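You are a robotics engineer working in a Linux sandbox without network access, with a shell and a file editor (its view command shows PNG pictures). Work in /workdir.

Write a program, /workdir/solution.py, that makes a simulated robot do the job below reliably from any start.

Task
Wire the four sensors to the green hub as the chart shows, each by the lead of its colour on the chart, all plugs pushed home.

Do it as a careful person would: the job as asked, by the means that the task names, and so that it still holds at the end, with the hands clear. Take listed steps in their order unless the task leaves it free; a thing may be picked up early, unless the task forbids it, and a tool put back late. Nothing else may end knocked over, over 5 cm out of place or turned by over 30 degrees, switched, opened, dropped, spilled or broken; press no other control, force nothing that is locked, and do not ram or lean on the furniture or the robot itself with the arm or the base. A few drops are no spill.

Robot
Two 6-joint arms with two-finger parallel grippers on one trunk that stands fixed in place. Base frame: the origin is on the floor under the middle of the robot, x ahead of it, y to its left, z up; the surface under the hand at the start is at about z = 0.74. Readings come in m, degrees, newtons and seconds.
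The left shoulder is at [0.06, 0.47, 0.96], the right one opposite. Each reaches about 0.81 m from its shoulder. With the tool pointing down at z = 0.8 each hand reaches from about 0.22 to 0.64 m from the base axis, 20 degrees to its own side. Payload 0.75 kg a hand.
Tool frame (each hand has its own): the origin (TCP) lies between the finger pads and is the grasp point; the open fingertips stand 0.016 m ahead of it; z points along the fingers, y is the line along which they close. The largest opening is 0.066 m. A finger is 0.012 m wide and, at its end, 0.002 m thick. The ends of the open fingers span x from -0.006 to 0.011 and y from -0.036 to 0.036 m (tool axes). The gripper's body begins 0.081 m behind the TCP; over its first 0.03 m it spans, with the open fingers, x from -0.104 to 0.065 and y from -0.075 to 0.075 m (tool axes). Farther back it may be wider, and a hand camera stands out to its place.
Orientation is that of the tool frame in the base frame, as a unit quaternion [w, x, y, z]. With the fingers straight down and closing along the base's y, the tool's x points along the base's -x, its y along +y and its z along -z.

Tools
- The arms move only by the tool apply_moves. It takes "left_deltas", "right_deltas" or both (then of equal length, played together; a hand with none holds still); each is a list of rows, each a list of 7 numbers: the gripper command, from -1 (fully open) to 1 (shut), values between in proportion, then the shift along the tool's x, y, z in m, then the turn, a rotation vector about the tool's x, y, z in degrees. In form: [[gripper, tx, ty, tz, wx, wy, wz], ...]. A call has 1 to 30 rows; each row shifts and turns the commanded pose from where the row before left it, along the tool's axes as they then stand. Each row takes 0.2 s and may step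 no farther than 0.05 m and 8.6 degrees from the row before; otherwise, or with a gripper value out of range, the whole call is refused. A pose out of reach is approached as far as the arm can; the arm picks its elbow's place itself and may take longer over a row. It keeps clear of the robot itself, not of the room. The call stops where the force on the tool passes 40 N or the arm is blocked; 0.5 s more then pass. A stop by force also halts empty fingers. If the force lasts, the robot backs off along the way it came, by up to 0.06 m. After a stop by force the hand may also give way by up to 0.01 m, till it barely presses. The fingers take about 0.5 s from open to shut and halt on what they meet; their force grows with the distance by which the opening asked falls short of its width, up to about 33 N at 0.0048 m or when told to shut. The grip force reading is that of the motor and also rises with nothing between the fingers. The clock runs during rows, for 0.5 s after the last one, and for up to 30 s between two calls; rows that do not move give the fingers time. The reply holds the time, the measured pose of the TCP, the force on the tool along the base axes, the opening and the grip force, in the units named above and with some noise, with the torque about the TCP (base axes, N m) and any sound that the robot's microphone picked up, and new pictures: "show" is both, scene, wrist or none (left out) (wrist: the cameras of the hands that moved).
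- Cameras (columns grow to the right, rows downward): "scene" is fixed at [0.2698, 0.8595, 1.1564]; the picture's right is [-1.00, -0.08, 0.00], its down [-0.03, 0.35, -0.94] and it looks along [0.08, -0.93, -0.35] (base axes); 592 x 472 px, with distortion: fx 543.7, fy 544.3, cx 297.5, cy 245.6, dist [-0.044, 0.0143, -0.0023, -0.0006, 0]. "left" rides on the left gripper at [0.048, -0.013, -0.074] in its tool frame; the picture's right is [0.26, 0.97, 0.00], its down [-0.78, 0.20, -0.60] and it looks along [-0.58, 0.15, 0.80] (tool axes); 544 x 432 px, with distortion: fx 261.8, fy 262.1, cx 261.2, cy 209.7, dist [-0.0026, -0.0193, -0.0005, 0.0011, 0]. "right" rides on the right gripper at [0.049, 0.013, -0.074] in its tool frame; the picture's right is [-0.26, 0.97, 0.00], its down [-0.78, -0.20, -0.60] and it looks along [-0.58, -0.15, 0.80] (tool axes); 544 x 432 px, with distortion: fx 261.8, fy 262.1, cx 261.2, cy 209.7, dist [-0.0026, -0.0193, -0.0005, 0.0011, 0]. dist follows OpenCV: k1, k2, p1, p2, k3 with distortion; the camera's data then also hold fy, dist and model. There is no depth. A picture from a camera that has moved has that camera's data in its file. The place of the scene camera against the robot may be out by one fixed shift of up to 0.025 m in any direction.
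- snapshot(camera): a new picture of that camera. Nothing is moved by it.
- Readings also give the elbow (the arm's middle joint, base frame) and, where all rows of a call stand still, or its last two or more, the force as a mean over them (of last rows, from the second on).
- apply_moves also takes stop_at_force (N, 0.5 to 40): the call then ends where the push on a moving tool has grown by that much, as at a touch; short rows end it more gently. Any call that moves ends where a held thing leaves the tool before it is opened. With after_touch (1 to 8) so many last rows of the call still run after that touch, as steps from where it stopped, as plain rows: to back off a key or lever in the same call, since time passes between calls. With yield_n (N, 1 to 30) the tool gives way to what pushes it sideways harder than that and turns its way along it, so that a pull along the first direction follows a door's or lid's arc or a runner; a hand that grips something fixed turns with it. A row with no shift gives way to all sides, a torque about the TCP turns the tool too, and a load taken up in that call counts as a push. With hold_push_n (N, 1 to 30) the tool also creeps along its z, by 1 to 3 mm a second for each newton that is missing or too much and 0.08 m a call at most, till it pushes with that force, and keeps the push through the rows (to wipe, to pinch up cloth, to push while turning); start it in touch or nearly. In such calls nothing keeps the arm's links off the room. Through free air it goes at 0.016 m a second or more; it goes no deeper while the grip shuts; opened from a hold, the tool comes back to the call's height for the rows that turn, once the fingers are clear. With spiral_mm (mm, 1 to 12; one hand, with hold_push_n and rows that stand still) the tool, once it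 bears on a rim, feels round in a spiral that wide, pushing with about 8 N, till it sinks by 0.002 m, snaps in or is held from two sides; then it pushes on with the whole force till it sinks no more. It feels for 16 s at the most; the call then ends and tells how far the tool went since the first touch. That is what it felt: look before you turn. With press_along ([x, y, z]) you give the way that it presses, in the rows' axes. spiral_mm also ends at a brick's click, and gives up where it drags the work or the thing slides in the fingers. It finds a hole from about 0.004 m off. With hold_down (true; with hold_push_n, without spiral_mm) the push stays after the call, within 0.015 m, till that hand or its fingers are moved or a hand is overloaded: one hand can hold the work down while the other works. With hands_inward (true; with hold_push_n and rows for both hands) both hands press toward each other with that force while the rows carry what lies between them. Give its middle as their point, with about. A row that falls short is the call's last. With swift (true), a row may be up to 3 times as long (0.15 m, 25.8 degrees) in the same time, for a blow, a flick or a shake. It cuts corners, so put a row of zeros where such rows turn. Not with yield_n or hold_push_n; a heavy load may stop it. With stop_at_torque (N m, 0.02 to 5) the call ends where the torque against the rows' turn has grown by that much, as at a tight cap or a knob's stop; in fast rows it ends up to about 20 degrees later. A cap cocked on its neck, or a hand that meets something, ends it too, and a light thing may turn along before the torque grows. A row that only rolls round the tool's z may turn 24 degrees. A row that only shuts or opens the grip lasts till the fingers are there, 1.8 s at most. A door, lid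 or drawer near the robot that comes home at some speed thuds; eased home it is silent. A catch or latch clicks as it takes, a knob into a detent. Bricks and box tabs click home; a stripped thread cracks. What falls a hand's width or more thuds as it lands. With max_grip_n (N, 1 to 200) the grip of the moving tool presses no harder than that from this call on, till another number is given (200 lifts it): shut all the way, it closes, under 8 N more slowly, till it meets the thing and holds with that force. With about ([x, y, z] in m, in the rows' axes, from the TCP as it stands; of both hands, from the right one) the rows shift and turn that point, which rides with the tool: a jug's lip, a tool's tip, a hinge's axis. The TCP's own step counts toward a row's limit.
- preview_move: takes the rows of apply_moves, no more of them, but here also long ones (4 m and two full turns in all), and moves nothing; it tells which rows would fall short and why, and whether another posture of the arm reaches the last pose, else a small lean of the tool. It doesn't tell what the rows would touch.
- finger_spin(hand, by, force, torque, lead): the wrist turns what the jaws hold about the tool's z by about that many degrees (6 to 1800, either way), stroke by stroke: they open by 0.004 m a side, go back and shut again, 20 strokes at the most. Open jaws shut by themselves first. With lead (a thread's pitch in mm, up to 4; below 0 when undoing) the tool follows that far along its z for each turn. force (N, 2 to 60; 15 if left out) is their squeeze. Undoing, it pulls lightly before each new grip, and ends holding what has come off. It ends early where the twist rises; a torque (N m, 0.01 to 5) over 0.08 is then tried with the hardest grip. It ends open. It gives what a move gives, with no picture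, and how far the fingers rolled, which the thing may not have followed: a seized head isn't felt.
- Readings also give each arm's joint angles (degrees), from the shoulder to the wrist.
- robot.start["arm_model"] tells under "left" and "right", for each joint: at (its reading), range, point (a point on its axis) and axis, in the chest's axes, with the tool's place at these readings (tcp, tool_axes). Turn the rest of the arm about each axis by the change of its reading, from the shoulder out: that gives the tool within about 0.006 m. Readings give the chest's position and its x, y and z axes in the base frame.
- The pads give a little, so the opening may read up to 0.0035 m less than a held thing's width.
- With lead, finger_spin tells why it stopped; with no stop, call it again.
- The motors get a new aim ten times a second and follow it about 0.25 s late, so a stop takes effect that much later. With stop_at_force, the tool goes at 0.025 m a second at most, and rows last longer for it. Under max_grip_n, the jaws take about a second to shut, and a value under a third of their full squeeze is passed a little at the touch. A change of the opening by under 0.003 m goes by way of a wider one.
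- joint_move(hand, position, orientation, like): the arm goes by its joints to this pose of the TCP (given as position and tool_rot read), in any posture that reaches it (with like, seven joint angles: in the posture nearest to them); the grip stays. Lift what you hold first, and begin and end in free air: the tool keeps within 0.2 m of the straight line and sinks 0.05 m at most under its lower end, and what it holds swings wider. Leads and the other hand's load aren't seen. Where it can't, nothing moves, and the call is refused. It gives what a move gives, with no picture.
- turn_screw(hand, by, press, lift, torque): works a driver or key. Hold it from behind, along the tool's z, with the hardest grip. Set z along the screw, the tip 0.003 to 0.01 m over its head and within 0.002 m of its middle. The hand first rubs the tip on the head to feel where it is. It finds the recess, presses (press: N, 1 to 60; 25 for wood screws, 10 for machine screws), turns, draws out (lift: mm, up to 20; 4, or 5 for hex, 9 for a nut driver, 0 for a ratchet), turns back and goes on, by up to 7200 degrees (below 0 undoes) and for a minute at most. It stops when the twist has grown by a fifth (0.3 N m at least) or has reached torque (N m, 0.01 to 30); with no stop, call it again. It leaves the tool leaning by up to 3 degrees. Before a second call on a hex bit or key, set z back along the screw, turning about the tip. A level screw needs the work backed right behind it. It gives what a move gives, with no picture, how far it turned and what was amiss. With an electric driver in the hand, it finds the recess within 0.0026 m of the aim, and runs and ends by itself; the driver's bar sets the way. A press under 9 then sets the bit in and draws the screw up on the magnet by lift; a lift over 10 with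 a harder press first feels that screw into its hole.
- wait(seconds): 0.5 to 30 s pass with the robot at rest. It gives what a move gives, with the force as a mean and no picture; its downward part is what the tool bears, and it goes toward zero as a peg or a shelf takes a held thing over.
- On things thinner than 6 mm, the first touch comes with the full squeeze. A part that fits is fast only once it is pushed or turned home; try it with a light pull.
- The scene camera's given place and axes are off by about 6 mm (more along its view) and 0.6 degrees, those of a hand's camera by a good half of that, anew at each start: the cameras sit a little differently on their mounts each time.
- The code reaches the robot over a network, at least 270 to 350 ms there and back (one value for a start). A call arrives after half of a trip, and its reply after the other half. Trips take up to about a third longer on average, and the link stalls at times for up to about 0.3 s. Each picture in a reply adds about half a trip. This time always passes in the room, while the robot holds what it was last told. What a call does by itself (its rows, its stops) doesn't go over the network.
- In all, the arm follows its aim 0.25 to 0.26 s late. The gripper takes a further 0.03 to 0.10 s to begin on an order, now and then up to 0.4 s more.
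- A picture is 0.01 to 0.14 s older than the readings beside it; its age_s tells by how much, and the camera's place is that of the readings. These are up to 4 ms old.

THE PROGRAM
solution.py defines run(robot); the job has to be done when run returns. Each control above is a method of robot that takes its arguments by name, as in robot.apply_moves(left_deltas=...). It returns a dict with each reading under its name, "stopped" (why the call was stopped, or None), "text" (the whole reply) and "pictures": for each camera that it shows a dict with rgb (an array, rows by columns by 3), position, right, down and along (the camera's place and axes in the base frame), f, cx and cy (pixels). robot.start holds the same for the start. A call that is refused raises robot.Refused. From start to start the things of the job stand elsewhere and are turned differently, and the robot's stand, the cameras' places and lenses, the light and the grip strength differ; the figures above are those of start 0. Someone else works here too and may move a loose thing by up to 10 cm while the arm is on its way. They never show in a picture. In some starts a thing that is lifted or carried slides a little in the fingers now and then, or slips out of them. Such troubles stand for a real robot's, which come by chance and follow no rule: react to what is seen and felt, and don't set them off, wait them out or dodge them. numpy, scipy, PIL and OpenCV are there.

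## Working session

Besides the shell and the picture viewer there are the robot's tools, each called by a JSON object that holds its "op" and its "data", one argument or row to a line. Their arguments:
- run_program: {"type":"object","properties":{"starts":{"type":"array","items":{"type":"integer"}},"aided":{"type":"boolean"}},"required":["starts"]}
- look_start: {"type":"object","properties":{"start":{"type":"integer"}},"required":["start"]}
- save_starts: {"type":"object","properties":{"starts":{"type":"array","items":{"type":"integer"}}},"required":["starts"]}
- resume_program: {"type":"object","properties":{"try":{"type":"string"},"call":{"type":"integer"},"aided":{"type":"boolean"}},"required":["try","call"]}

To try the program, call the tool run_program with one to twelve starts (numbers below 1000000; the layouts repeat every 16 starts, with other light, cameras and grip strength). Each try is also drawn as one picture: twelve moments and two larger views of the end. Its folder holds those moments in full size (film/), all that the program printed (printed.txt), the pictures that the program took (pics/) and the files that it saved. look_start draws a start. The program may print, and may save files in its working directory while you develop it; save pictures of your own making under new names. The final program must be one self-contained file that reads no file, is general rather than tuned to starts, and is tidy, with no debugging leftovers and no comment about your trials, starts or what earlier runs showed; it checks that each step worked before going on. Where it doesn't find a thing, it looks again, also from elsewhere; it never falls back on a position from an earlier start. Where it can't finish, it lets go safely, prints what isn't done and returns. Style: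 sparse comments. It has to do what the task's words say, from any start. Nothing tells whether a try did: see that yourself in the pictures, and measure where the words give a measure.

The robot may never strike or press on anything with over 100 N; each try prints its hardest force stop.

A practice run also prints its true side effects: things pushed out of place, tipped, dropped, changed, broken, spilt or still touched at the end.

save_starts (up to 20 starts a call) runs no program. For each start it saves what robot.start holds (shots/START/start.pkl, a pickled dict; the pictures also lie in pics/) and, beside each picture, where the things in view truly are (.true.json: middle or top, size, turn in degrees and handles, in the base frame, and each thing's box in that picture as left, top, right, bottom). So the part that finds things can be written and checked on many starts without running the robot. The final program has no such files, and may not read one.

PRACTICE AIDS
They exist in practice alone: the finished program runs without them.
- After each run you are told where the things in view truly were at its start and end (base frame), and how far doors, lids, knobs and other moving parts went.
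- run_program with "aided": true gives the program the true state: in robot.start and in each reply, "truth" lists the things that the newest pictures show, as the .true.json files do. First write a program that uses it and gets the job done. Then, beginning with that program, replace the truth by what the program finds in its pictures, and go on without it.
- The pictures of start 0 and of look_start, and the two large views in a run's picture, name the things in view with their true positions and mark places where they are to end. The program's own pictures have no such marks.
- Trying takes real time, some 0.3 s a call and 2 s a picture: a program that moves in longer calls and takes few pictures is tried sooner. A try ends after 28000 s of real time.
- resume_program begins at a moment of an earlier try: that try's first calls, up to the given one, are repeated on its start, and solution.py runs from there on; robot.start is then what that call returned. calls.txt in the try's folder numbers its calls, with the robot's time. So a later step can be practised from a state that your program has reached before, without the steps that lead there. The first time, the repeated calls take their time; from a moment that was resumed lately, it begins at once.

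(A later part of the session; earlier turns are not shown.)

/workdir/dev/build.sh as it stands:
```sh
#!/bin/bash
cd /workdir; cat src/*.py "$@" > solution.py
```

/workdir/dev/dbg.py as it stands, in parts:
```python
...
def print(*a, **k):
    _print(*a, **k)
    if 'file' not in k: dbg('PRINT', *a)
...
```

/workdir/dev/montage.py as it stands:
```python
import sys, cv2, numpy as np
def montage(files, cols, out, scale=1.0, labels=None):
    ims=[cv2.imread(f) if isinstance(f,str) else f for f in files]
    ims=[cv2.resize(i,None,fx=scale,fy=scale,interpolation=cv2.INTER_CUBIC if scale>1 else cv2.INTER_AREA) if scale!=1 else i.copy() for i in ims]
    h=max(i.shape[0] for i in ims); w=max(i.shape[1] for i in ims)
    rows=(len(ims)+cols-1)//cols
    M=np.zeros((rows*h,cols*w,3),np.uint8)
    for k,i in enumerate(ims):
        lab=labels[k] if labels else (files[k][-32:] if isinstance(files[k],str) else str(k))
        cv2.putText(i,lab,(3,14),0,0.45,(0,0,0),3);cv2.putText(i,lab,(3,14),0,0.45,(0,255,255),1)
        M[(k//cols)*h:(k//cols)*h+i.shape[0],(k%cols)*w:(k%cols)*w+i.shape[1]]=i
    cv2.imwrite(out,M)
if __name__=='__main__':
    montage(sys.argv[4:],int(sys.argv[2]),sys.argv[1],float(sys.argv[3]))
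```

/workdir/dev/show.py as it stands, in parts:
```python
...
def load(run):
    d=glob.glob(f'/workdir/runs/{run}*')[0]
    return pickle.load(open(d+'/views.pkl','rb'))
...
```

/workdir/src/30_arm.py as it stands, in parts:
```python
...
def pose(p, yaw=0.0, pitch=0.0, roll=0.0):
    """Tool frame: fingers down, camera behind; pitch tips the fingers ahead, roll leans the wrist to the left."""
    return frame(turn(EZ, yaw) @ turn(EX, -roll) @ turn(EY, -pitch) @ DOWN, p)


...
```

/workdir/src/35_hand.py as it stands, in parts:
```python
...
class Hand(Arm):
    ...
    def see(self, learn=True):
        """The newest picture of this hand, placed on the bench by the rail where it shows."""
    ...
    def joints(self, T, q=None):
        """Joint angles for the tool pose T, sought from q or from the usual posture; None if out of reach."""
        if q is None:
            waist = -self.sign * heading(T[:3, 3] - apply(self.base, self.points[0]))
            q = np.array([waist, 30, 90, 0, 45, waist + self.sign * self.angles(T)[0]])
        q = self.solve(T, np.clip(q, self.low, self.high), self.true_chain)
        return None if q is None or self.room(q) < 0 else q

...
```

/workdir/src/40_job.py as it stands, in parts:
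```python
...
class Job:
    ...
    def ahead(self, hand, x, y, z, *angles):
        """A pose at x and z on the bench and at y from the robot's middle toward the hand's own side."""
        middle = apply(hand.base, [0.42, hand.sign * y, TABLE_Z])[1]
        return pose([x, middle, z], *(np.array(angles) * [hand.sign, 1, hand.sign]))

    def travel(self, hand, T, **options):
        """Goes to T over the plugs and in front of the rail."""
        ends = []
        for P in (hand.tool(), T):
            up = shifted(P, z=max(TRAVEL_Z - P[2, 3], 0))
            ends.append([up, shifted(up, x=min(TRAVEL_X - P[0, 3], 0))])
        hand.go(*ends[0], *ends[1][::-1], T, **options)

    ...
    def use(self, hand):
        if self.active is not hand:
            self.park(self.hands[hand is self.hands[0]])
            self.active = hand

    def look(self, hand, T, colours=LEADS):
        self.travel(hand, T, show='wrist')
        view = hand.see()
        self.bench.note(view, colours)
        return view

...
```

```bash
cd /workdir; cat src/40_job.py
```

```text
# ---------------------------------------------------------------- the job

TRAVEL_Z, TRAVEL_X = 0.08, -0.075


class Job:
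    def __init__(self, robot):
        self.robot = robot
        rail = rail_guess([View(pic) for pic in robot.start['pictures'].values()])
        self.hands = [Hand(robot, side, rail) for side in ('left', 'right')]
        self.bench = Bench()
        self.wanted, self.active = {}, None
        self.misses, self.checked = {}, set()
        self.dice = np.random.default_rng(0)

    # Moving and looking

    def ahead(self, hand, x, y, z, *angles):
        """A pose at x and z on the bench and at y from the robot's middle toward the hand's own side."""
        middle = apply(hand.base, [0.42, hand.sign * y, TABLE_Z])[1]
        return pose([x, middle, z], *(np.array(angles) * [hand.sign, 1, hand.sign]))

    def travel(self, hand, T, **options):
        """Goes to T over the plugs and in front of the rail."""
        ends = []
        for P in (hand.tool(), T):
            up = shifted(P, z=max(TRAVEL_Z - P[2, 3], 0))
            ends.append([up, shifted(up, x=min(TRAVEL_X - P[0, 3], 0))])
        hand.go(*ends[0], *ends[1][::-1], T, **options)

    def park(self, hand):
        self.travel(hand, hand.base @ pose([0.3, hand.sign * 0.37, 0.98]), hold=0, ease=False, free=False)

    def use(self, hand):
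        if self.active is not hand:
            self.park(self.hands[hand is self.hands[0]])
            self.active = hand

    def look(self, hand, T, colours=LEADS):
        self.travel(hand, T, show='wrist')
        view = hand.see()
        self.bench.note(view, colours)
        return view

    def survey(self, hand):
        self.use(hand)
        hand.opening = OPEN
        for place in ((-0.15, 0.06, 0.18, 0, 25, 0), (-0.09, 0.10, 0.10, 0, 22, 20), (-0.14, 0.06, 0.11, 25, 5, 0),
                      (-0.13, 0.16, 0.11, -70, 15, 0), (-0.16, 0.32, 0.14, -85, 0, 0)):
            T = self.ahead(hand, *place)
            if hand.joints(T) is not None:
                self.look(hand, T)

    # Planning

    def strain(self, hand, poses, opening, but=None):
        """Cost of some poses of the gripper by how near they come to the rail and to the arm's limits."""
        free = min(clearance(T, opening, [y for y in self.bench.seated if y != but]) for T in poses)
        if free < 0.002:
            return np.inf
        q, room, elbow = None, 90, 90
        for T in poses:
            q = hand.joints(T, q)
            if q is None:
                return np.inf
            room, elbow = min(room, hand.room(q)), min(elbow, q[2])
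        return max(0.008 - free, 0) * 300 + max(6 - room, 0) / 3 + (but is not None) * max(65 - elbow, 0) / 6

    def finger_room(self, plug, grip):
        """Cost of a grip by what lies where the fingers have to go."""
        T, lying = grip.tool(level(plug.T)), level(plug.T)
        tips = apply(T, np.vstack([finger_points(FINGER_SKIN[:12], s, grip.opening) for s in (-1, 1)]))
        beside = apply(lying, [(grip.along + x, s * y, 0) for x in np.linspace(-0.008, 0.008, 5) for s in (-1, 1)
                               for y in np.linspace(0.0115, grip.opening / 2 + 0.003, 3)])
        return max(0.003 - self.bench.crowding(tips, plug), 0) * 800 + 12 * self.bench.clutter(beside)

    def best_grip(self, hand, plug, pitch, depth):
        """The cheapest grip at this pitch: (cost, grip)."""
        best = (np.inf, None)
        for roll in ROLLS:
            grip = Grip(pitch, roll)
            cost = abs(roll) / 10 + self.dice.random() * plug.fails
            if grip.depth < depth or cost > best[0]:
                continue
            extra, grip = min(((self.finger_room(plug, g) + abs(g.along) * 100 + (0.028 - g.opening) * (80 - 4 * abs(roll)), g)
                               for g in (Grip(pitch, roll, along, opening) for along in (0, 0.004, -0.004, 0.008)
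                                         for opening in (0.028, 0.024, 0.02))), key=lambda c: c[0])
            T = grip.tool(level(plug.T))
            cost += extra + self.strain(hand, [T, shifted(T, z=0.05)], grip.opening)
            best = min(best, (cost, grip), key=lambda c: c[0])
        return best

    def best_roll(self, hand, y, held):
        """The cheapest roll of the hand round a plug that it pushes into the socket at y: (cost, roll)."""
        best = (np.inf, None)
        for roll in ROLLS:
            cost = abs(roll) / 14
            if cost < best[0]:
                poses = [socket_pose(y, x, roll) @ inv(held) for x in (HOME_X + 0.002, -0.045)]
                best = min(best, (cost + self.strain(hand, poses, 0.024, y), roll), key=lambda c: c[0])
        return best

    def best_spot(self, hand, plug, held, y, seats):
        """Where to lay a plug down so that it can be taken from there to the socket at y: (cost, frame, roll)."""
        anchors = [s for s, colour in self.bench.seated.items() if colour == plug.colour]
        spots = []
        for x in np.arange(-0.10, -0.22, -0.025):
            for side in np.arange(-0.15, 0.151, 0.025):
                p = self.ahead(hand, x, side, RADIUS, 0, 0, 0)[:3, 3]
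                if apply(inv(hand.base), p)[0] < 0.31 or any(np.hypot(x + 0.05, p[1] - s) > 0.3 for s in anchors):
                    continue
                for yaw in (0, 25, -25, 50, -50):
                    T = frame(turn(EZ, yaw), p)
                    area = apply(T, [(a, b, 0) for a in np.linspace(-0.02, 0.035, 12) for b in np.linspace(-0.018, 0.018, 9)])
                    cost = (12 * self.bench.clutter(area) + 150 * max(0.015 - self.bench.crowding(area, plug), 0)
                            + abs(yaw) / 80 + 3 * abs(p[1] - y) + 8 * abs(x + 0.14))
                    spots.append((cost, T))
        best = (np.inf, None)
        for cost, T in sorted(spots, key=lambda s: s[0])[:120]:
            if cost > best[0]:
                break
            cost += self.strain(hand, [T @ inv(held)], 0.03)
            if cost < best[0]:
                cost += min(self.strain(taker, [Grip(pitch, 0).tool(T)], 0.028) + seat for seat, taker, pitch in seats)
                best = min(best, (cost, T), key=lambda c: c[0])
        return best

    def seats(self, y):
        """The ways to push a plug into the socket at y: (cost, hand, pitch), the cheapest first."""
        ways = [(self.best_roll(hand, y, Grip(pitch, 0).held)[0] + abs(pitch - 16) / 20
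                 + self.misses.get((y, hand.side, pitch), 0), hand, pitch) for hand in self.hands for pitch in PITCHES]
        ways = sorted((w for w in ways if w[0] < np.inf), key=lambda w: w[0])
        return [(cost - ways[0][0], hand, pitch) for cost, hand, pitch in ways]

    def plan(self):
        """The next move: (hand, plug, grip, socket, whether the plug goes straight into it); or None."""
        sockets = {y: self.seats(y) for y in self.wanted if y not in self.bench.seated}
        moves = []
        for plug in self.bench.plugs():
            grips = {}

            def take(hand, pitch, depth):
                if (hand, pitch, depth) not in grips:
                    grips[hand, pitch, depth] = self.best_grip(hand, plug, pitch, depth)
                return grips[hand, pitch, depth]

            turn_cost = 2 * plug.fails - 15 * max(plug.T[0, 3] + 0.12, 0)
            for y, seats in sockets.items():
                if self.wanted[y] != plug.colour or not seats:
                    continue
                blocks = sum(p is not plug and p.T[0, 3] > -0.1 and abs(p.T[1, 3] - y) < 0.06 for p in self.bench.plugs())
                for seat, hand, pitch in seats:
                    cost, grip = take(hand, pitch, 0.0035)
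                    moves.append((turn_cost + cost + seat + 3 * blocks, hand, plug, grip, y, True))
                for hand in self.hands:
                    for pitch in (10, 26, 2, -12):
                        cost, grip = take(hand, pitch, 0.0023)
                        moves.append((turn_cost + cost + 3.5, hand, plug, grip, y, False))
        moves = [(cost + 0.3 * (hand is not self.active), hand, *rest) for cost, hand, *rest in moves if cost < np.inf]
        for _, hand, plug, grip, y, direct in sorted(moves, key=lambda m: m[0]):
            if direct or self.best_spot(hand, plug, grip.held, y, sockets[y])[1] is not None:
                return hand, plug, grip, y, direct
        return None

    # Handling

    def find_again(self, plug, view):
        """The plug as the newest picture shows it."""
        fresh = [p for p in self.bench.loose[plug.colour] if p.view is view and p.distance(plug) < 0.03
                 and p.T[:3, 0] @ plug.T[:3, 0] > 0.7]
        if not fresh:
            self.bench.forget(plug)
            raise Trouble(f'the {plug.colour} plug is no longer where it was seen')
        return min(fresh, key=plug.distance)

    def refit(self, hand, view, colour, loose=False):
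        """Measures where the plug sits in the fingers."""
        spread = (0.003, 0.001, 0.002, 1e-4, 0.1, 0.015) if loose else (0.002, 0.0007, 0.0008, 1e-4, 0.06, 0.012)
        tool = hand.tool()
        T, share = fit_plug(view, colour, tool @ hand.held, spread, held=True)
        if share < 0.8:
            starts = [tool @ hand.held @ step([x, 0, 0, 0, a, 0]) for x in (-0.008, -0.004, 0, 0.004, 0.008) for a in (-0.25, 0, 0.25)]
            T, share = max((fit_plug(view, colour, S, spread, held=True) for S in starts), key=lambda f: f[1])
        if share < 0.6 or not 0.011 < hand.width < 0.0158:
            raise Trouble(f'the {colour} plug does not sit well in the fingers')
        hand.held = inv(tool) @ T

    def pick(self, hand, plug, grip, depth):
        self.use(hand)
        hand.opening = 0.04
        plug = self.find_again(plug, self.look(hand, shifted(grip.tool(level(plug.T)), z=0.065)))
        plug.fails += 1
        grip = self.best_grip(hand, plug, grip.pitch, depth)[1]
        if grip is None:
            raise Trouble(f'the {plug.colour} plug cannot be gripped where it lies now')
        hand.opening = max(grip.opening, 0.028)
        for _ in range(3):
            aim = grip.tool(level(plug.T))
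            hand.go(shifted(aim, z=0.025), show='wrist')
            view = hand.see()
            self.bench.note(view, [plug.colour])
            plug = self.find_again(plug, view)
            T = grip.tool(level(plug.T))
            if np.linalg.norm(T[:3, 3] - aim[:3, 3]) < 0.006:
                break
        hand.opening = grip.opening
        hand.go(shifted(T, z=0.012))
        hand.go(T, free=False)
        hand.grasp(0)
        if not 0.011 < hand.width < 0.0158:
            raise Trouble(f'the fingers did not close on the {plug.colour} plug alone')
        along = (inv(hand.tool() @ grip.held) @ plug.T)[0, 3]
        hand.held = grip.held @ frame(p=[along, 0, 0])
        hand.go(shifted(hand.tool(), z=0.015), shifted(T, x=min(-0.055 - T[0, 3], 0), z=0.05), show='wrist')
        self.refit(hand, hand.see(), plug.colour, loose=True)
        self.bench.view = None
        self.bench.forget(plug)
        return plug

    def lay(self, hand, spot):
        """Puts the held plug down on the table and lets go."""
        T = spot @ inv(hand.held)
        lowest = apply(T, np.vstack([finger_points(FINGER_SKIN[:3], s, hand.width) for s in (-1, 1)]))[:, 2].min()
        T = shifted(T, z=max(0.001 - lowest, 0.0005))
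        self.travel(hand, shifted(T, z=0.015))
        hand.go(T, free=False)
        self.let_go(hand)

    def let_go(self, hand, opening=0.03):
        hand.grasp(opening)
        hand.held = None
        T = hand.tool()
        hand.go(T @ frame(p=[0, 0, -0.03]), free=False, hold=0, ease=False)

    def tip_error(self, hand, y):
        return apply(hand.tool() @ hand.held, TIP * EX) - [0, y, SOCKET_Z]

    def insert(self, hand, colour, y):
        roll = self.best_roll(hand, y, hand.held)[1]
        if roll is None:
            raise Trouble(f'the {colour} plug cannot reach its socket as it is held')

        def aim(x):
            return socket_pose(y, x, roll) @ inv(hand.held)

        self.travel(hand, aim(-0.044), show='wrist')
        for attempt in range(3):
            self.refit(hand, hand.see(), colour, loose=True)
            hand.go(aim(-0.033))
            hand.go(aim(-0.024), show='wrist')
            self.refit(hand, hand.see(), colour)
            if clearance(aim(HOME_X), hand.width, self.bench.seated) < 0.001:
                raise Trouble(f'the {colour} plug has slid too far in the fingers')
            if self.push(hand, colour, y, aim(-0.024), (-0.021, -0.018, -0.015, -0.012, -0.009, -0.0065, -0.004, -0.002)):
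                return
            hand.go(aim(-0.044), show='wrist')
        raise Trouble(f'the {colour} plug does not go into its socket')

    def push(self, hand, colour, y, T, stations=()):
        """Steers the pin to the socket and presses harder step by step till it snaps in. False if it doesn't."""
        socket, trim = np.array([0, y, SOCKET_Z]), np.zeros(3)

        def advance(x, force, **options):
            p = socket + x * EX + trim - T[:3, :3] @ apply(hand.held, TIP * EX)
            return hand.press(frame(T[:3, :3], p), force * EX, socket, **options)

        hand.brace(shifted(hand.tool(), x=0.02))
        for x in stations:
            looking = x in (-0.015, -0.004)
            if not advance(x, 0, hold=int(looking), show='wrist' if looking else 'none'):
                return False
            if looking:
                self.refit(hand, hand.see(), colour)
            error = self.tip_error(hand, y) - x * EX
            trim -= 0.5 * error
        if stations and np.hypot(*error[1:]) > 0.002:
            return False
        force, hand.heard = 1.0, ''
        while 'snap' not in hand.heard:
            depth = self.tip_error(hand, y)[0]
            if force > 24 or (force > 8 and depth < 0.0025):
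                return False
            if not advance(min(depth + 0.004, HOME_X + 0.001), force, hold=0) and 'snap' not in hand.heard:
                return False
            force += np.clip((37 - np.linalg.norm(hand.force)) / 2.5, 1, 3.5)
        hand.press(hand.tool(), 2 * EX, socket, hold=0)
        self.let_go(hand, 0.024)
        return True

    def inspect(self, y, view):
        """How far the plug in the socket at y stands out from home; None if the picture shows none there."""
        fits = [fit_plug(view, self.wanted[y], socket_pose(y, HOME_X - out), (0.003, 0.0005, 0.0005, 1e-4, 0.02, 0.02))
                for out in (0, 0.005, 0.01)]
        T, share = max(fits, key=lambda f: f[1])
        return HOME_X - TIP - T[0, 3] if share > 0.45 else None

    def check(self, y):
        """Looks at the plug in the socket at y, from up to three places, and pushes it home if it stands out."""
        hand = self.seats(y)[0][1] if self.active is None or self.active.joints(self.viewpoint(y)) is None else self.active
        self.use(hand)
        hand.opening = 0.05
        for aside in (0, 0.025, -0.025):
            self.travel(hand, shifted(self.viewpoint(y), y=aside), show='wrist')
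            view = hand.see()
            out = self.inspect(y, view) if view.anchored else None
            self.bench.note(view)
            if out is not None:
                break
        if out is None:
            del self.bench.seated[y]
            raise Trouble(f'the {self.wanted[y]} plug is not in its socket')
        if out > 0.002:
            self.reseat(y, out)
        else:
            self.checked.add(y)

    def viewpoint(self, y):
        return pose([-0.075, y, 0.09], 0, 18)

    def reseat(self, y, out):
        _, hand, pitch = self.seats(y)[0]
        held = Grip(pitch, 0).held
        T = socket_pose(y, HOME_X - out, self.best_roll(hand, y, held)[1]) @ inv(held)
        self.use(hand)
        hand.opening = 0.03
        self.travel(hand, T @ frame(p=[0, 0, -0.035]), show='wrist')
        hand.see()
        hand.go(T @ frame(p=[0, 0, -0.018]))
        hand.go(T @ frame(p=[0, 0, -0.008]))
        hand.go(T, free=False)
        hand.grasp(0)
        hand.held = inv(hand.tool()) @ T @ held
        if not self.push(hand, self.wanted[y], y, hand.tool()):
            self.let_go(hand, 0.024)

    def recover(self, hand):
        """Gets the hand empty and clear of the bench."""
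        if hand.held is not None and hand.width > 0.008:
            T = hand.tool()
            if apply(T @ hand.held, TIP * EX)[0] > -0.01 and T[2, 3] > 0.035:
                hand.go(shifted(T, x=-0.03), free=False)
            p = np.minimum(T[:3, 3], [-0.11, 1, RADIUS])
            self.lay(hand, level(frame((T @ hand.held)[:3, :3], p)))
        elif hand.tool()[2, 3] < 0.06:
            self.let_go(hand)
        hand.held = None
        hand.opening = 0.05
        self.look(hand, shifted(hand.tool(), z=max(0.09 - hand.tool()[2, 3], 0)))

    def work(self, hand, plug, grip, y, direct):
        colour = plug.colour
        plug = self.pick(hand, plug, grip, 0.0035 if direct else 0.0023)
        if direct:
            key = (y, hand.side, grip.pitch)
            self.misses[key] = self.misses.get(key, 0) + 1
            self.insert(hand, colour, y)
            self.bench.seated[y] = colour
            self.check(y)
        else:
            spot = self.best_spot(hand, plug, hand.held, y, self.seats(y))[1]
            if spot is None:
                raise Trouble(f'there is no free place for the {colour} plug')
            self.lay(hand, spot)
            hand.opening = 0.05
            self.look(hand, shifted(hand.tool(), z=0.04))

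    def run(self):
        for hand in self.hands:
            self.survey(hand)
        self.wanted = {SENSORS['black']: 'pink', PORTS[2]: 'pink', SENSORS['blue']: 'teal', PORTS[4]: 'teal',
                       SENSORS['orange']: 'yellow', PORTS[1]: 'yellow', SENSORS['grey']: 'black', PORTS[3]: 'black'}
        searches = 0
        for _ in range(45):
            try:
                if len(self.bench.seated) == 8:
                    unchecked = set(self.wanted) - self.checked
                    if not unchecked:
                        break
                    self.check(max(unchecked, key=lambda y: y * self.active.sign))
                elif move := self.plan():
                    self.checked = set()
                    self.work(*move)
                elif (searches := searches + 1) > 4:
                    break
                else:
                    self.survey(self.hands[searches % 2])
            except Trouble as trouble:
                print(trouble)
                self.recover(self.active)
        for hand in self.hands:
            self.park(hand)


def run(robot):
    Job(robot).run()
```

```bash
cd /workdir; cat dev/dbg.py dev/show.py dev/lib.py; ls runs; ls shots/0 shots/0/pics
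```

```text
# ---- development hooks
import pickle as _pickle, time as _time, traceback as _tb
np.set_printoptions(precision=1, suppress=True, linewidth=190)
_LOG = open('dbg.txt', 'w', buffering=1); _VIEWS = []; _CALLS = []; _T0 = _time.time()
def dbg(*a): print(f'[{len(_CALLS):3d} {_time.time()-_T0:4.0f}s]', *a, file=_LOG)
class Recorder:
    def __init__(s, robot): s.robot, s.start, s.Refused = robot, robot.start, robot.Refused
    def __getattr__(s, name):
        f = getattr(s.robot, name)
        def call(**kw):
            r = f(**kw); _CALLS.append((name, kw, {k: v for k, v in r.items() if k != 'pictures'}))
            if r.get('heard') or r.get('stopped'): dbg('   !!', r.get('heard'), r.get('stopped'))
            return r
        return call
def _wrap(cls, name, before=None, after=None):
    f = getattr(cls, name)
    def g(self, *a, **k):
        if before: before(self, *a, **k)
        r = f(self, *a, **k)
        if after: after(r, self, *a, **k)
        return r
    setattr(cls, name, g)
def _pp(T): return f'{T[:3,3]*1e3} h{heading(T[:,0]):.0f} el{np.degrees(T[2,0]):.0f}'
def _seen(v, h, *a, **k):
    pic = dict(h.reply['pictures'][h.side]); pic['rgb'] = cv2.imencode('.png', np.asarray(pic['rgb'], np.uint8))[1]
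    v.no = len(_VIEWS)
    _VIEWS.append(dict(pic=pic, T=v.T, eye=h.eye, lens=h.lens, width=h.width, truth=h.reply.get('truth'), q=h.q, side=h.side, held=h.held, base=h.base, tool=h.tool(), call=len(_CALLS), edges=v.edges if v.anchored else None))
    dbg(f'   view {v.no} {h.side} edges', v.anchored and len(v.edges), 'corr', (v.T[:3,3] - (inv(h.local) @ v.T)[:3,3]) * 1e3)
_wrap(Hand, 'see', after=_seen)
def _went(r, h, *P, **k):
    T = P[-1]; dbg('   go', T[:3,3]*1e3, h.angles(T), 'err', (h.tool()[:3,3]-T[:3,3])*1e3, np.degrees(gap(T, h.tool())[3:]), 'F', h.force, 'w', round(h.width*1e3,1))
_wrap(Hand, 'go', after=_went)
def _pressed(r, h, T, F, pt, **k):
    dbg('   press', round(F[0],1), 'tip', (apply(h.tool() @ h.held, TIP*EX) - pt)*1e3, 'F', h.force)
_wrap(Hand, 'press', after=_pressed)
def _noted(r, b, v, colours=LEADS):
    dbg('      plugs', '; '.join(f'{c[0]}{"*" if p.view is v else ""} {p.T[0,3]*1e3:.0f},{p.T[1,3]*1e3:.0f} h{heading(p.T[:,0]):.0f} t{p.trust:.1f}' for c in colours for p in b.loose[c]))
_wrap(Bench, 'note', after=_noted)
def _planned(m, j):
    dbg('PLAN', m and (m[0].side, m[1].colour, _pp(m[1].T), 'pitch', m[2].pitch, 'roll', m[2].roll, 'along', m[2].along, 'open', m[2].opening, 'y', m[3], 'direct' if m[4] else 'relay'))
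_wrap(Job, 'plan', after=_planned)
def _refitted(r, j, h, v, colour, *a, **k):
    T = h.tool() @ h.held; _VIEWS[v.no]['fit'] = (colour, T)
    dbg('      held', h.held[:3,3]*1e3, f'pitch {np.degrees(np.arctan2(h.held[2,0], -h.held[0,0])):.1f}', 'tip', apply(T, TIP*EX)*1e3 - [0,0,SOCKET_Z*1e3], f'h{heading(T[:,0]):.1f} el{np.degrees(T[2,0]):.1f}')
_wrap(Job, 'refit', after=_refitted)
_wrap(Job, 'inspect', after=lambda r, j, y, v: dbg('   INSPECT', y, r and round(r*1e3,1)))
for _n in ('reseat', 'pick', 'insert', 'lay', 'recover', 'survey', 'push', 'let_go'):
    _wrap(Job, _n, before=lambda *a, _n=_n, **k: dbg(' ' + _n))
_print = print
def print(*a, **k):
    _print(*a, **k)
    if 'file' not in k: dbg('PRINT', *a)
_run = run
def run(robot):
    try: _run(Recorder(robot))
    except Exception: dbg(_tb.format_exc()); raise
    finally:
        dbg('END'); _pickle.dump((_VIEWS, _CALLS), open('views.pkl', 'wb'))
"""show.py RUN view numbers... : montage of logged views"""
exec(open('/workdir/dev/lib.py').read())
def load(run):
    d=glob.glob(f'/workdir/runs/{run}*')[0]
    return pickle.load(open(d+'/views.pkl','rb'))
def mkview(r):
    pic=dict(r['pic']); pic['rgb']=cv2.imdecode(pic['rgb'],1)
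    v=View(pic); v.T=r['T']; v.clear=finger_free(v,r['lens'],r['width']); return v
if __name__=='__main__':
    V,C=load(sys.argv[1]); ims=[]; nos=[int(a) for a in sys.argv[2:]]
    for k in nos:
        r=V[k]; v=mkview(r); im=cv2.imdecode(r['pic']['rgb'],1)[:,:,::-1].copy()
        if r['edges'] is not None: dots(im,v.project(EDGE_P[r['edges']]),(0,0,255),r=0)
        if 'fit' in r:
            for part in (BODY,RELIEF,PIN): dots(im,v.project(apply(r['fit'][1],outline(v,r['fit'][1],part)[0])),(0,255,0),r=0)
        ims.append(im)
    montage(ims,min(3,len(ims)),'/workdir/out/a.png',1.0,[str(k) for k in nos])
import glob, pickle, sys, json, time, os
sys.path.insert(0,'/workdir/dev')
from montage import montage
for _f in sorted(glob.glob('/workdir/src/*.py')):
    exec(compile(open(_f).read(),_f,'exec'))
def bgr(v): return np.clip(v.rgb[:,:,::-1],0,255).astype(np.uint8).copy()
def dots(im,uv,col,s=1,r=1):
    for u in np.reshape(uv,(-1,2)):
        if np.abs(u).max()<5000: cv2.circle(im,(int((u[0]+.5)*s),int((u[1]+.5)*s)),r,col,-1)
def up(im): return im[::-1,::-1].copy()
002_start0
003_start0
004_start0
005_start0
005_start1
005_start12
006_start0
007_start0
008_start0
009_start0
010_start11
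010_start15
010_start3
011_start0
shots/0:
pics
start.pkl

shots/0/pics:
000_left.json
000_left.png
000_left.true.json
000_right.json
000_right.png
000_right.true.json
000_scene.json
000_scene.png
000_scene.true.json
```

View /workdir/start0/pics/000_scene.png

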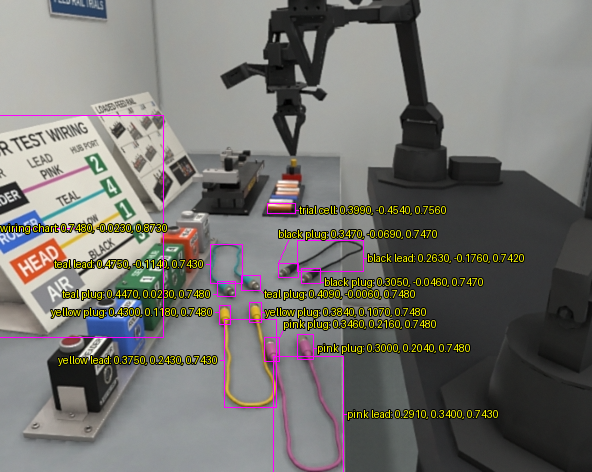

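```bash
cd /workdir; ls runs/008_start0 runs/008_start0/film runs/010_start11 | head -60; grep -E "PLAN|PRINT|END" runs/008_start0/dbg.txt; grep -E "PLAN|PRINT|END" runs/010_start11/dbg.txt
```

```text
runs/008_start0:
calls.txt
dbg.txt
film
film.png
pics
printed.txt
solution.py
views.pkl

runs/008_start0/film:
00_0s.png
01_24s.png
02_52s.png
03_96s.png
04_124s.png
05_159s.png
06_202s.png
07_262s.png
08_328s.png
09_438s.png
10_545s.png
11_651s.png

runs/010_start11:
calls.txt
dbg.txt
film
film.png
pics
printed.txt
solution.py
views.pkl
[ 15   54s] PLAN ('left', 'yellow', '[-92.1  34.2   7.1] h-76 el-0', 'pitch', 18, 'roll', 0, 'along', 0, 'open', 0.028, 'y', 0.063, 'direct')
[ 38  108s] PLAN ('left', 'pink', '[-222.5  120.4    6.9] h-76 el0', 'pitch', 18, 'roll', 0, 'along', 0, 'open', 0.028, 'y', 0.255, 'direct')
[ 57  154s] PLAN ('left', 'pink', '[-189.8  122.1    7.2] h-77 el0', 'pitch', 18, 'roll', 0, 'along', 0, 'open', 0.028, 'y', 0.021, 'direct')
[ 76  200s] PLAN ('right', 'black', '[-177.3 -166.     7. ] h62 el-0', 'pitch', 18, 'roll', 0, 'along', 0, 'open', 0.028, 'y', -0.255, 'direct')
[ 97  244s] PLAN ('left', 'yellow', '[-138.7   22.6    7. ] h-76 el-0', 'pitch', 18, 'roll', 0, 'along', 0, 'open', 0.028, 'y', -0.155, 'direct')
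[131  328s] PLAN ('right', 'teal', '[-108.6 -100.9    7.2] h128 el0', 'pitch', 10, 'roll', 0, 'along', 0, 'open', 0.028, 'y', 0.155, 'relay')
[144  379s] PLAN ('left', 'teal', '[-172.   -53.4    7.1] h19 el-0', 'pitch', 18, 'roll', 0, 'along', 0, 'open', 0.028, 'y', 0.155, 'direct')
[174  465s] PLAN ('left', 'black', '[-210.5 -128.3    7.2] h74 el0', 'pitch', 2, 'roll', 0, 'along', 0, 'open', 0.028, 'y', -0.021, 'relay')
[175  471s] PRINT the black plug is no longer where it was seen
[175  472s] PLAN ('left', 'black', '[-180.8  -53.7    7.4] h78 el-0', 'pitch', 18, 'roll', 0, 'along', 0, 'open', 0.028, 'y', -0.021, 'direct')
[177  477s] PRINT the black plug is no longer where it was seen
[179  480s] PLAN ('right', 'teal', '[-70.3 -70.7   7.1] h128 el0', 'pitch', 18, 'roll', 10, 'along', 0.008, 'open', 0.028, 'y', -0.063, 'direct')
[182  492s] PRINT the teal plug is no longer where it was seen
[182  493s] PLAN ('right', 'teal', '[-70.3 -70.7   7.1] h128 el0', 'pitch', 18, 'roll', 10, 'along', 0.008, 'open', 0.028, 'y', -0.063, 'direct')
[183  495s] PRINT the teal plug is no longer where it was seen
[183  497s] PLAN ('right', 'teal', '[-70.3 -70.7   7.1] h128 el0', 'pitch', 18, 'roll', 10, 'along', 0.008, 'open', 0.028, 'y', -0.063, 'direct')
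[184  500s] PRINT the teal plug is no longer where it was seen
[184  501s] PLAN ('right', 'teal', '[-70.3 -70.7   7.1] h128 el0', 'pitch', 18, 'roll', 10, 'along', 0.008, 'open', 0.024, 'y', -0.063, 'direct')
[185  503s] PRINT the teal plug is no longer where it was seen
[185  505s] PLAN ('right', 'teal', '[-70.3 -70.7   7.1] h128 el0', 'pitch', 18, 'roll', 10, 'along', 0.008, 'open', 0.028, 'y', -0.063, 'direct')
[186  507s] PRINT the teal plug is no longer where it was seen
[186  508s] PLAN ('right', 'teal', '[-70.3 -70.7   7.1] h128 el0', 'pitch', 18, 'roll', 10, 'along', 0.008, 'open', 0.028, 'y', -0.063, 'direct')
[187  511s] PRINT the teal plug is no longer where it was seen
[187  512s] PLAN ('left', 'teal', '[-36.9 -53.8   7.2] h37 el-0', 'pitch', 26, 'roll', 10, 'along', 0, 'open', 0.028, 'y', -0.063, 'direct')
[210  563s] PLAN ('left', 'black', '[-180.6  -52.8    7.2] h78 el-0', 'pitch', 10, 'roll', 0, 'along', 0.008, 'open', 0.028, 'y', -0.021, 'direct')
[233  616s] END
[ 14   63s] PLAN ('right', 'black', '[-111.9  -51.8    7.4] h114 el-0', 'pitch', 18, 'roll', 0, 'along', 0, 'open', 0.028, 'y', -0.255, 'direct')
[ 40  124s] PLAN ('right', 'black', '[-68.4 -31.7   7.7] h114 el0', 'pitch', 10, 'roll', 0, 'along', 0, 'open', 0.028, 'y', -0.021, 'direct')
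[ 41  129s] PRINT the black plug is no longer where it was seen
[ 42  135s] PLAN ('right', 'black', '[-85.2 -61.1   7.4] h106 el-0', 'pitch', 18, 'roll', 0, 'along', 0, 'open', 0.028, 'y', -0.021, 'direct')
[ 67  187s] PLAN ('right', 'teal', '[-118.5 -136.7    7.4] h80 el-0', 'pitch', 18, 'roll', 0, 'along', 0, 'open', 0.028, 'y', -0.063, 'direct')
[ 73  204s] PRINT the teal plug cannot reach its socket as it is held
[ 78  221s] PLAN ('right', 'teal', '[ -72.2 -144.2    7.1] h77 el-0', 'pitch', 10, 'roll', 0, 'along', 0, 'open', 0.028, 'y', -0.063, 'direct')
[103  278s] PLAN ('left', 'pink', '[-224.    74.2    7.5] h-116 el-0', 'pitch', 18, 'roll', 0, 'along', 0, 'open', 0.028, 'y', 0.255, 'direct')
[130  336s] PLAN ('left', 'yellow', '[-83.4 128.5   7.1] h-85 el-0', 'pitch', 26, 'roll', 0, 'along', 0, 'open', 0.028, 'y', 0.063, 'direct')
[158  397s] PLAN ('right', 'pink', '[-178.7   68.4    7.1] h-109 el-0', 'pitch', 18, 'roll', 0, 'along', 0, 'open', 0.028, 'y', 0.021, 'direct')
[159  401s] PRINT the pink plug is no longer where it was seen
[160  404s] PLAN ('right', 'pink', '[-146.3   52.4    7.4] h-89 el-0', 'pitch', 18, 'roll', 0, 'along', 0, 'open', 0.028, 'y', 0.021, 'direct')
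[185  453s] PLAN ('right', 'yellow', '[-33.3  93.5   7.2] h-45 el0', 'pitch', 10, 'roll', -18, 'along', -0.004, 'open', 0.028, 'y', -0.155, 'direct')
[210  503s] PLAN None
[215  517s] PLAN None
[223  538s] PLAN None
[231  559s] PLAN None
[239  579s] PLAN None
[243  586s] END
```

View /workdir/runs/010_start11/film.png

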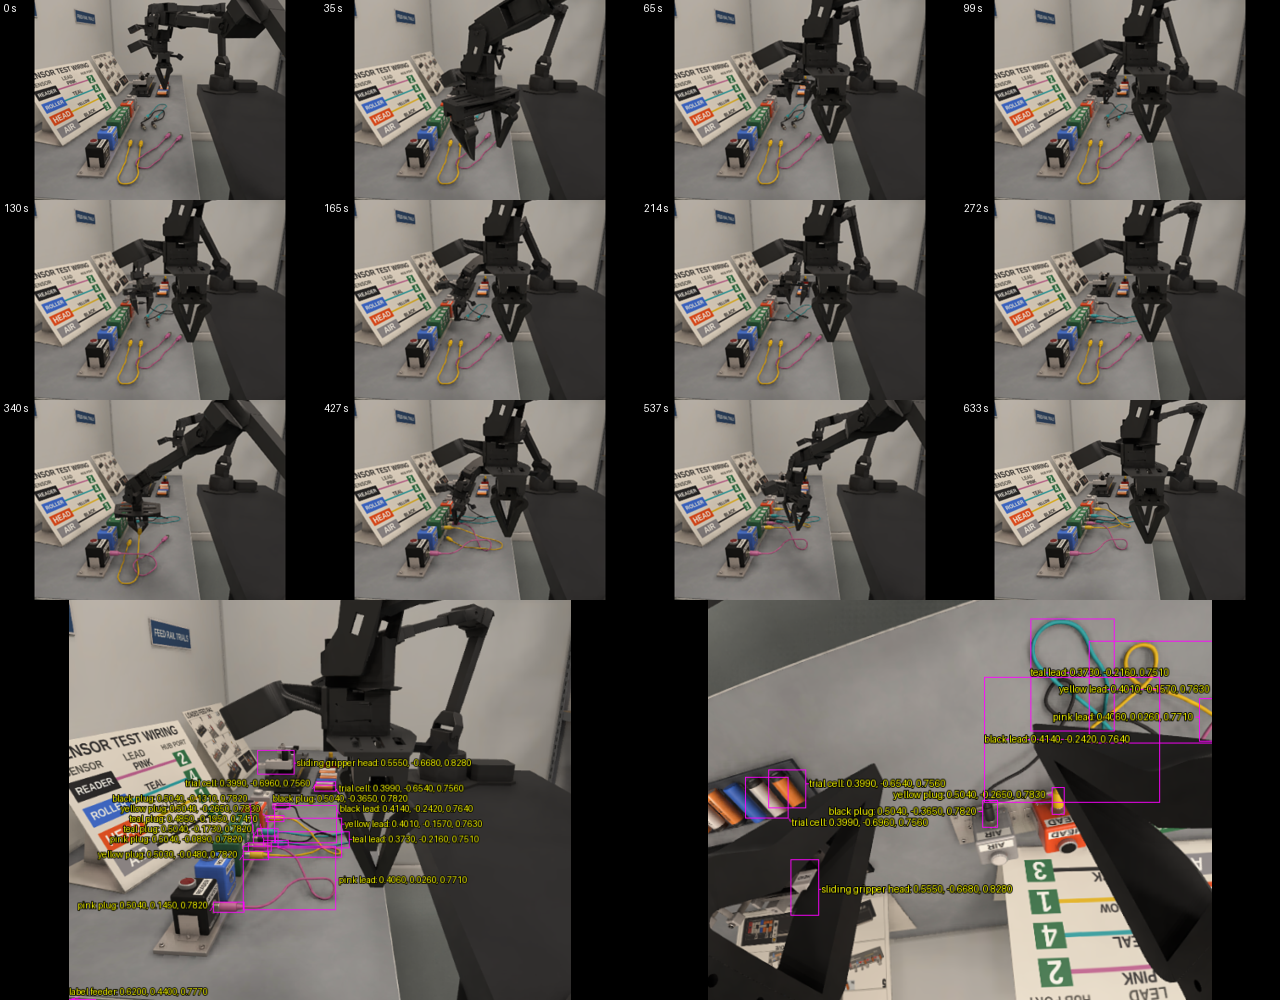

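```bash
cd /workdir; python dev/show.py 010_start11 0 1 5 6; cp out/a.png out/a1.png; python dev/show.py 010_start3 0 1 5 6; python - <<'E'
import cv2,numpy as np
a=cv2.imread('/workdir/out/a1.png');b=cv2.imread('/workdir/out/a.png')
print(a.shape)
cv2.imwrite('/workdir/out/a.png',np.vstack([a[:432],b[:432]]))
E
```

```text
(864, 1632, 3)
```

View /workdir/out/a.png

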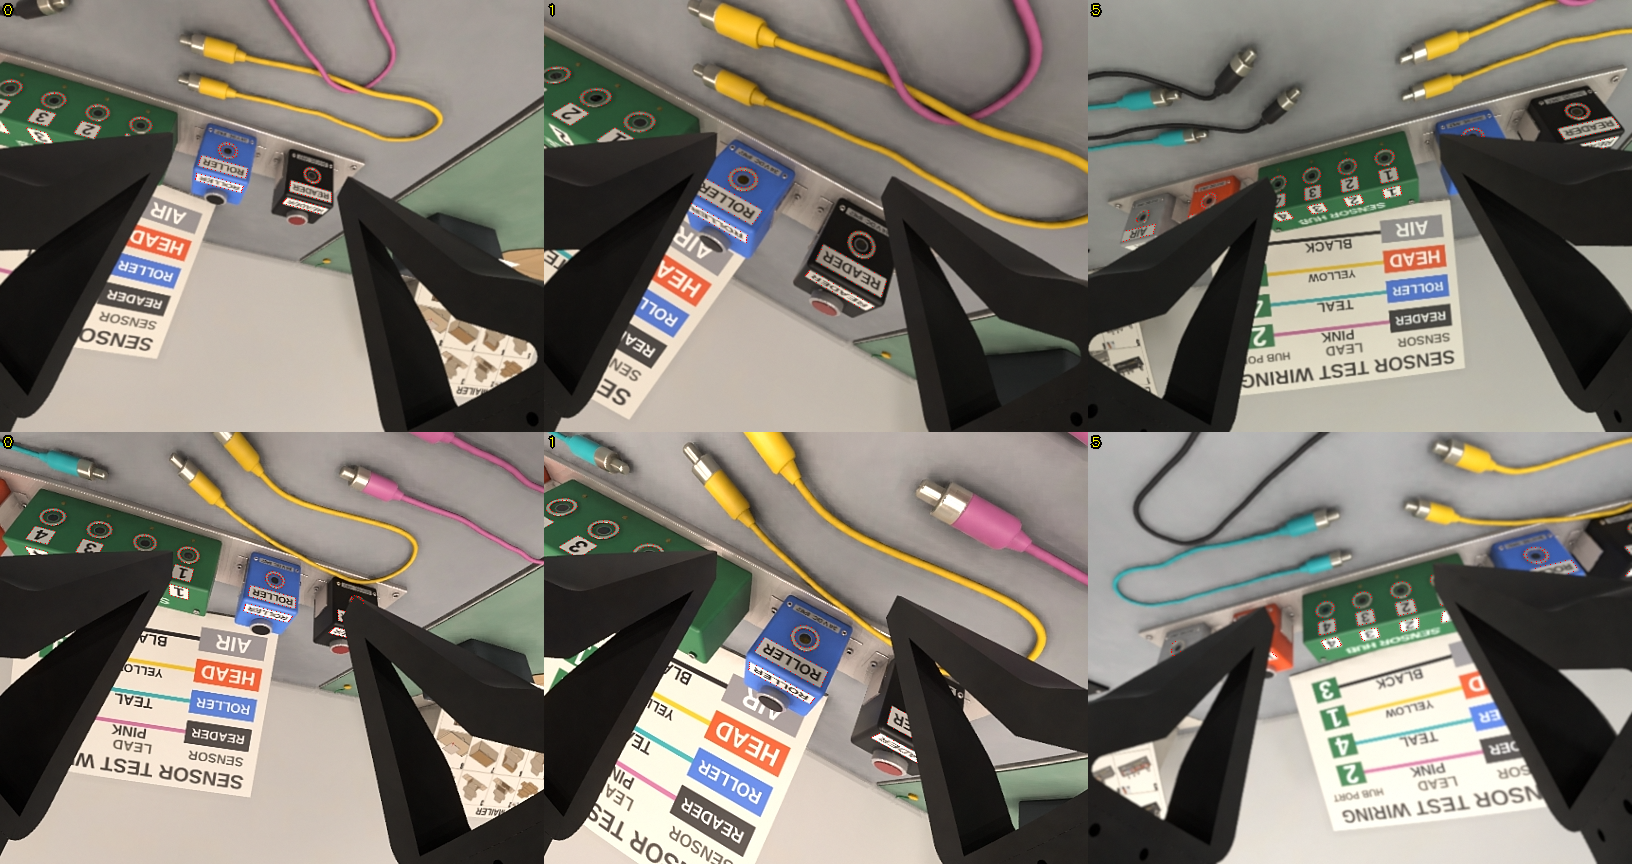

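```bash
cd /workdir; python - <<'E'
import json,numpy as np
for s in range(16):
    th={}
    for cam in ('scene','left','right'):
        d=json.load(open(f'shots/{s}/pics/000_{cam}.true.json'))
        if s==0 and cam=='scene': print(type(d), (d if isinstance(d,list) else d.get('things',d))[0] if isinstance(d,list) else list(d)[:5])
        L=d if isinstance(d,list) else d['things']
        for t in L: th[t['name']]=t
    if s==0: print(list(th))
    c=th.get('wiring chart')
    print(s,{k:v for k,v in c.items() if k not in('name','box')})
E
cat dev/base.py | head -50
```

```text
<class 'dict'> ['time_s', 'things']
['pink lead', 'pink plug', 'teal lead', 'teal plug', 'yellow lead', 'yellow plug', 'black lead', 'black plug', 'trial cell', 'wiring chart']
0 {'centre': [0.748, -0.023, 0.873], 'size': [0.42, 0.193, 0.265], 'yaw': -96.0, 'tilt': 0, 'foot_top_z': [0.74, 1.005]}
import numpy as np, cv2, pickle, time, os
from scipy.spatial.transform import Rotation as Rot

def quat_mat(q):
    return Rot.from_quat([q[1], q[2], q[3], q[0]]).as_matrix()

def down(yaw, pitch=0.0):
    """tool down, -x of tool heading yaw; pitch>0 tips the fingers forward"""
    R0 = np.array([[-1., 0, 0], [0, 1, 0], [0, 0, -1]])
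    return Rot.from_euler('z', yaw, degrees=True).as_matrix() @ Rot.from_euler('y', -pitch, degrees=True).as_matrix() @ R0

class Arm:
    def __init__(s, robot, side):
        s.robot, s.side, s.g = robot, side, -1.0
        s.take(robot.start)
        s.cp, s.cR = s.p.copy(), s.R.copy()
    def take(s, r):
        s.r = r
        s.p = np.array(r[s.side + '_position']); s.R = quat_mat(r[s.side + '_tool_rot'])
        s.F = np.array(r[s.side + '_wrist_force']); s.w = r[s.side + '_grip_width']
        s.q = np.array(r[s.side + '_joint angles'])
    def rows(s, p, R, step=0.04, ang=8.0, n=None):
        rv = Rot.from_matrix(s.cR.T @ R).as_rotvec()
        n = n or max(1, int(np.ceil(max(np.linalg.norm(p - s.cp) / step, np.degrees(np.linalg.norm(rv)) / ang))))
        out = []
        for i in range(n):
            Ri = s.cR @ Rot.from_rotvec(rv * i / n).as_matrix()
            out.append([s.g, *(Ri.T @ (p - s.cp) / n), *np.degrees(rv / n)])
        return [[float(v) for v in r] for r in out]
    def go(s, p, R=None, g=None, hold=0, step=0.04, n=None, **kw):
        p = np.array(p, float); R = s.cR if R is None else R
        if g is not None: s.g = g
        rows = s.rows(p, R, step, n=n) + [[s.g, 0, 0, 0, 0, 0, 0]] * hold
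        while rows:
            last = len(rows) <= 30
            k = dict(kw)
            if not last: k.pop('show', None)
            r = s.robot.apply_moves(**{s.side + '_deltas': rows[:30]}, **k)
            rows = rows[30:]
        s.take(r); s.cp, s.cR = p, R
        e = Rot.from_matrix(s.R @ R.T).as_rotvec(degrees=True)
        print(f"t={r['time']:.1f} {s.side} cmd {np.round(p,4)} err {np.round((s.p-p)*1000,1)} rot {np.round(e,1)} F {s.F} w {s.w} gf {r[s.side+'_grasp_force']} stop {r['stopped']} q {s.q}")
        return rTraceback (most recent call last):
  File "<stdin>", line 11, in <module>
AttributeError: 'NoneType' object has no attribute 'items'
```

```bash
cd /workdir; cat > dev/p_chart.py <<'E'

def _probe(self):
    for hand in self.hands:
        self.use(hand)
        self.look(hand, self.ahead(hand, -0.15, 0.06, 0.18, 0, 25, 0))
        T = pose([-0.09, 0.06 * hand.sign, 0.22], 0, 62)
        if hand.joints(T) is not None:
            self.travel(hand, T, show='wrist'); hand.see()
Job.run = _probe
E
dev/build.sh dev/dbg.py dev/p_chart.py
```

```text
(no output)
```

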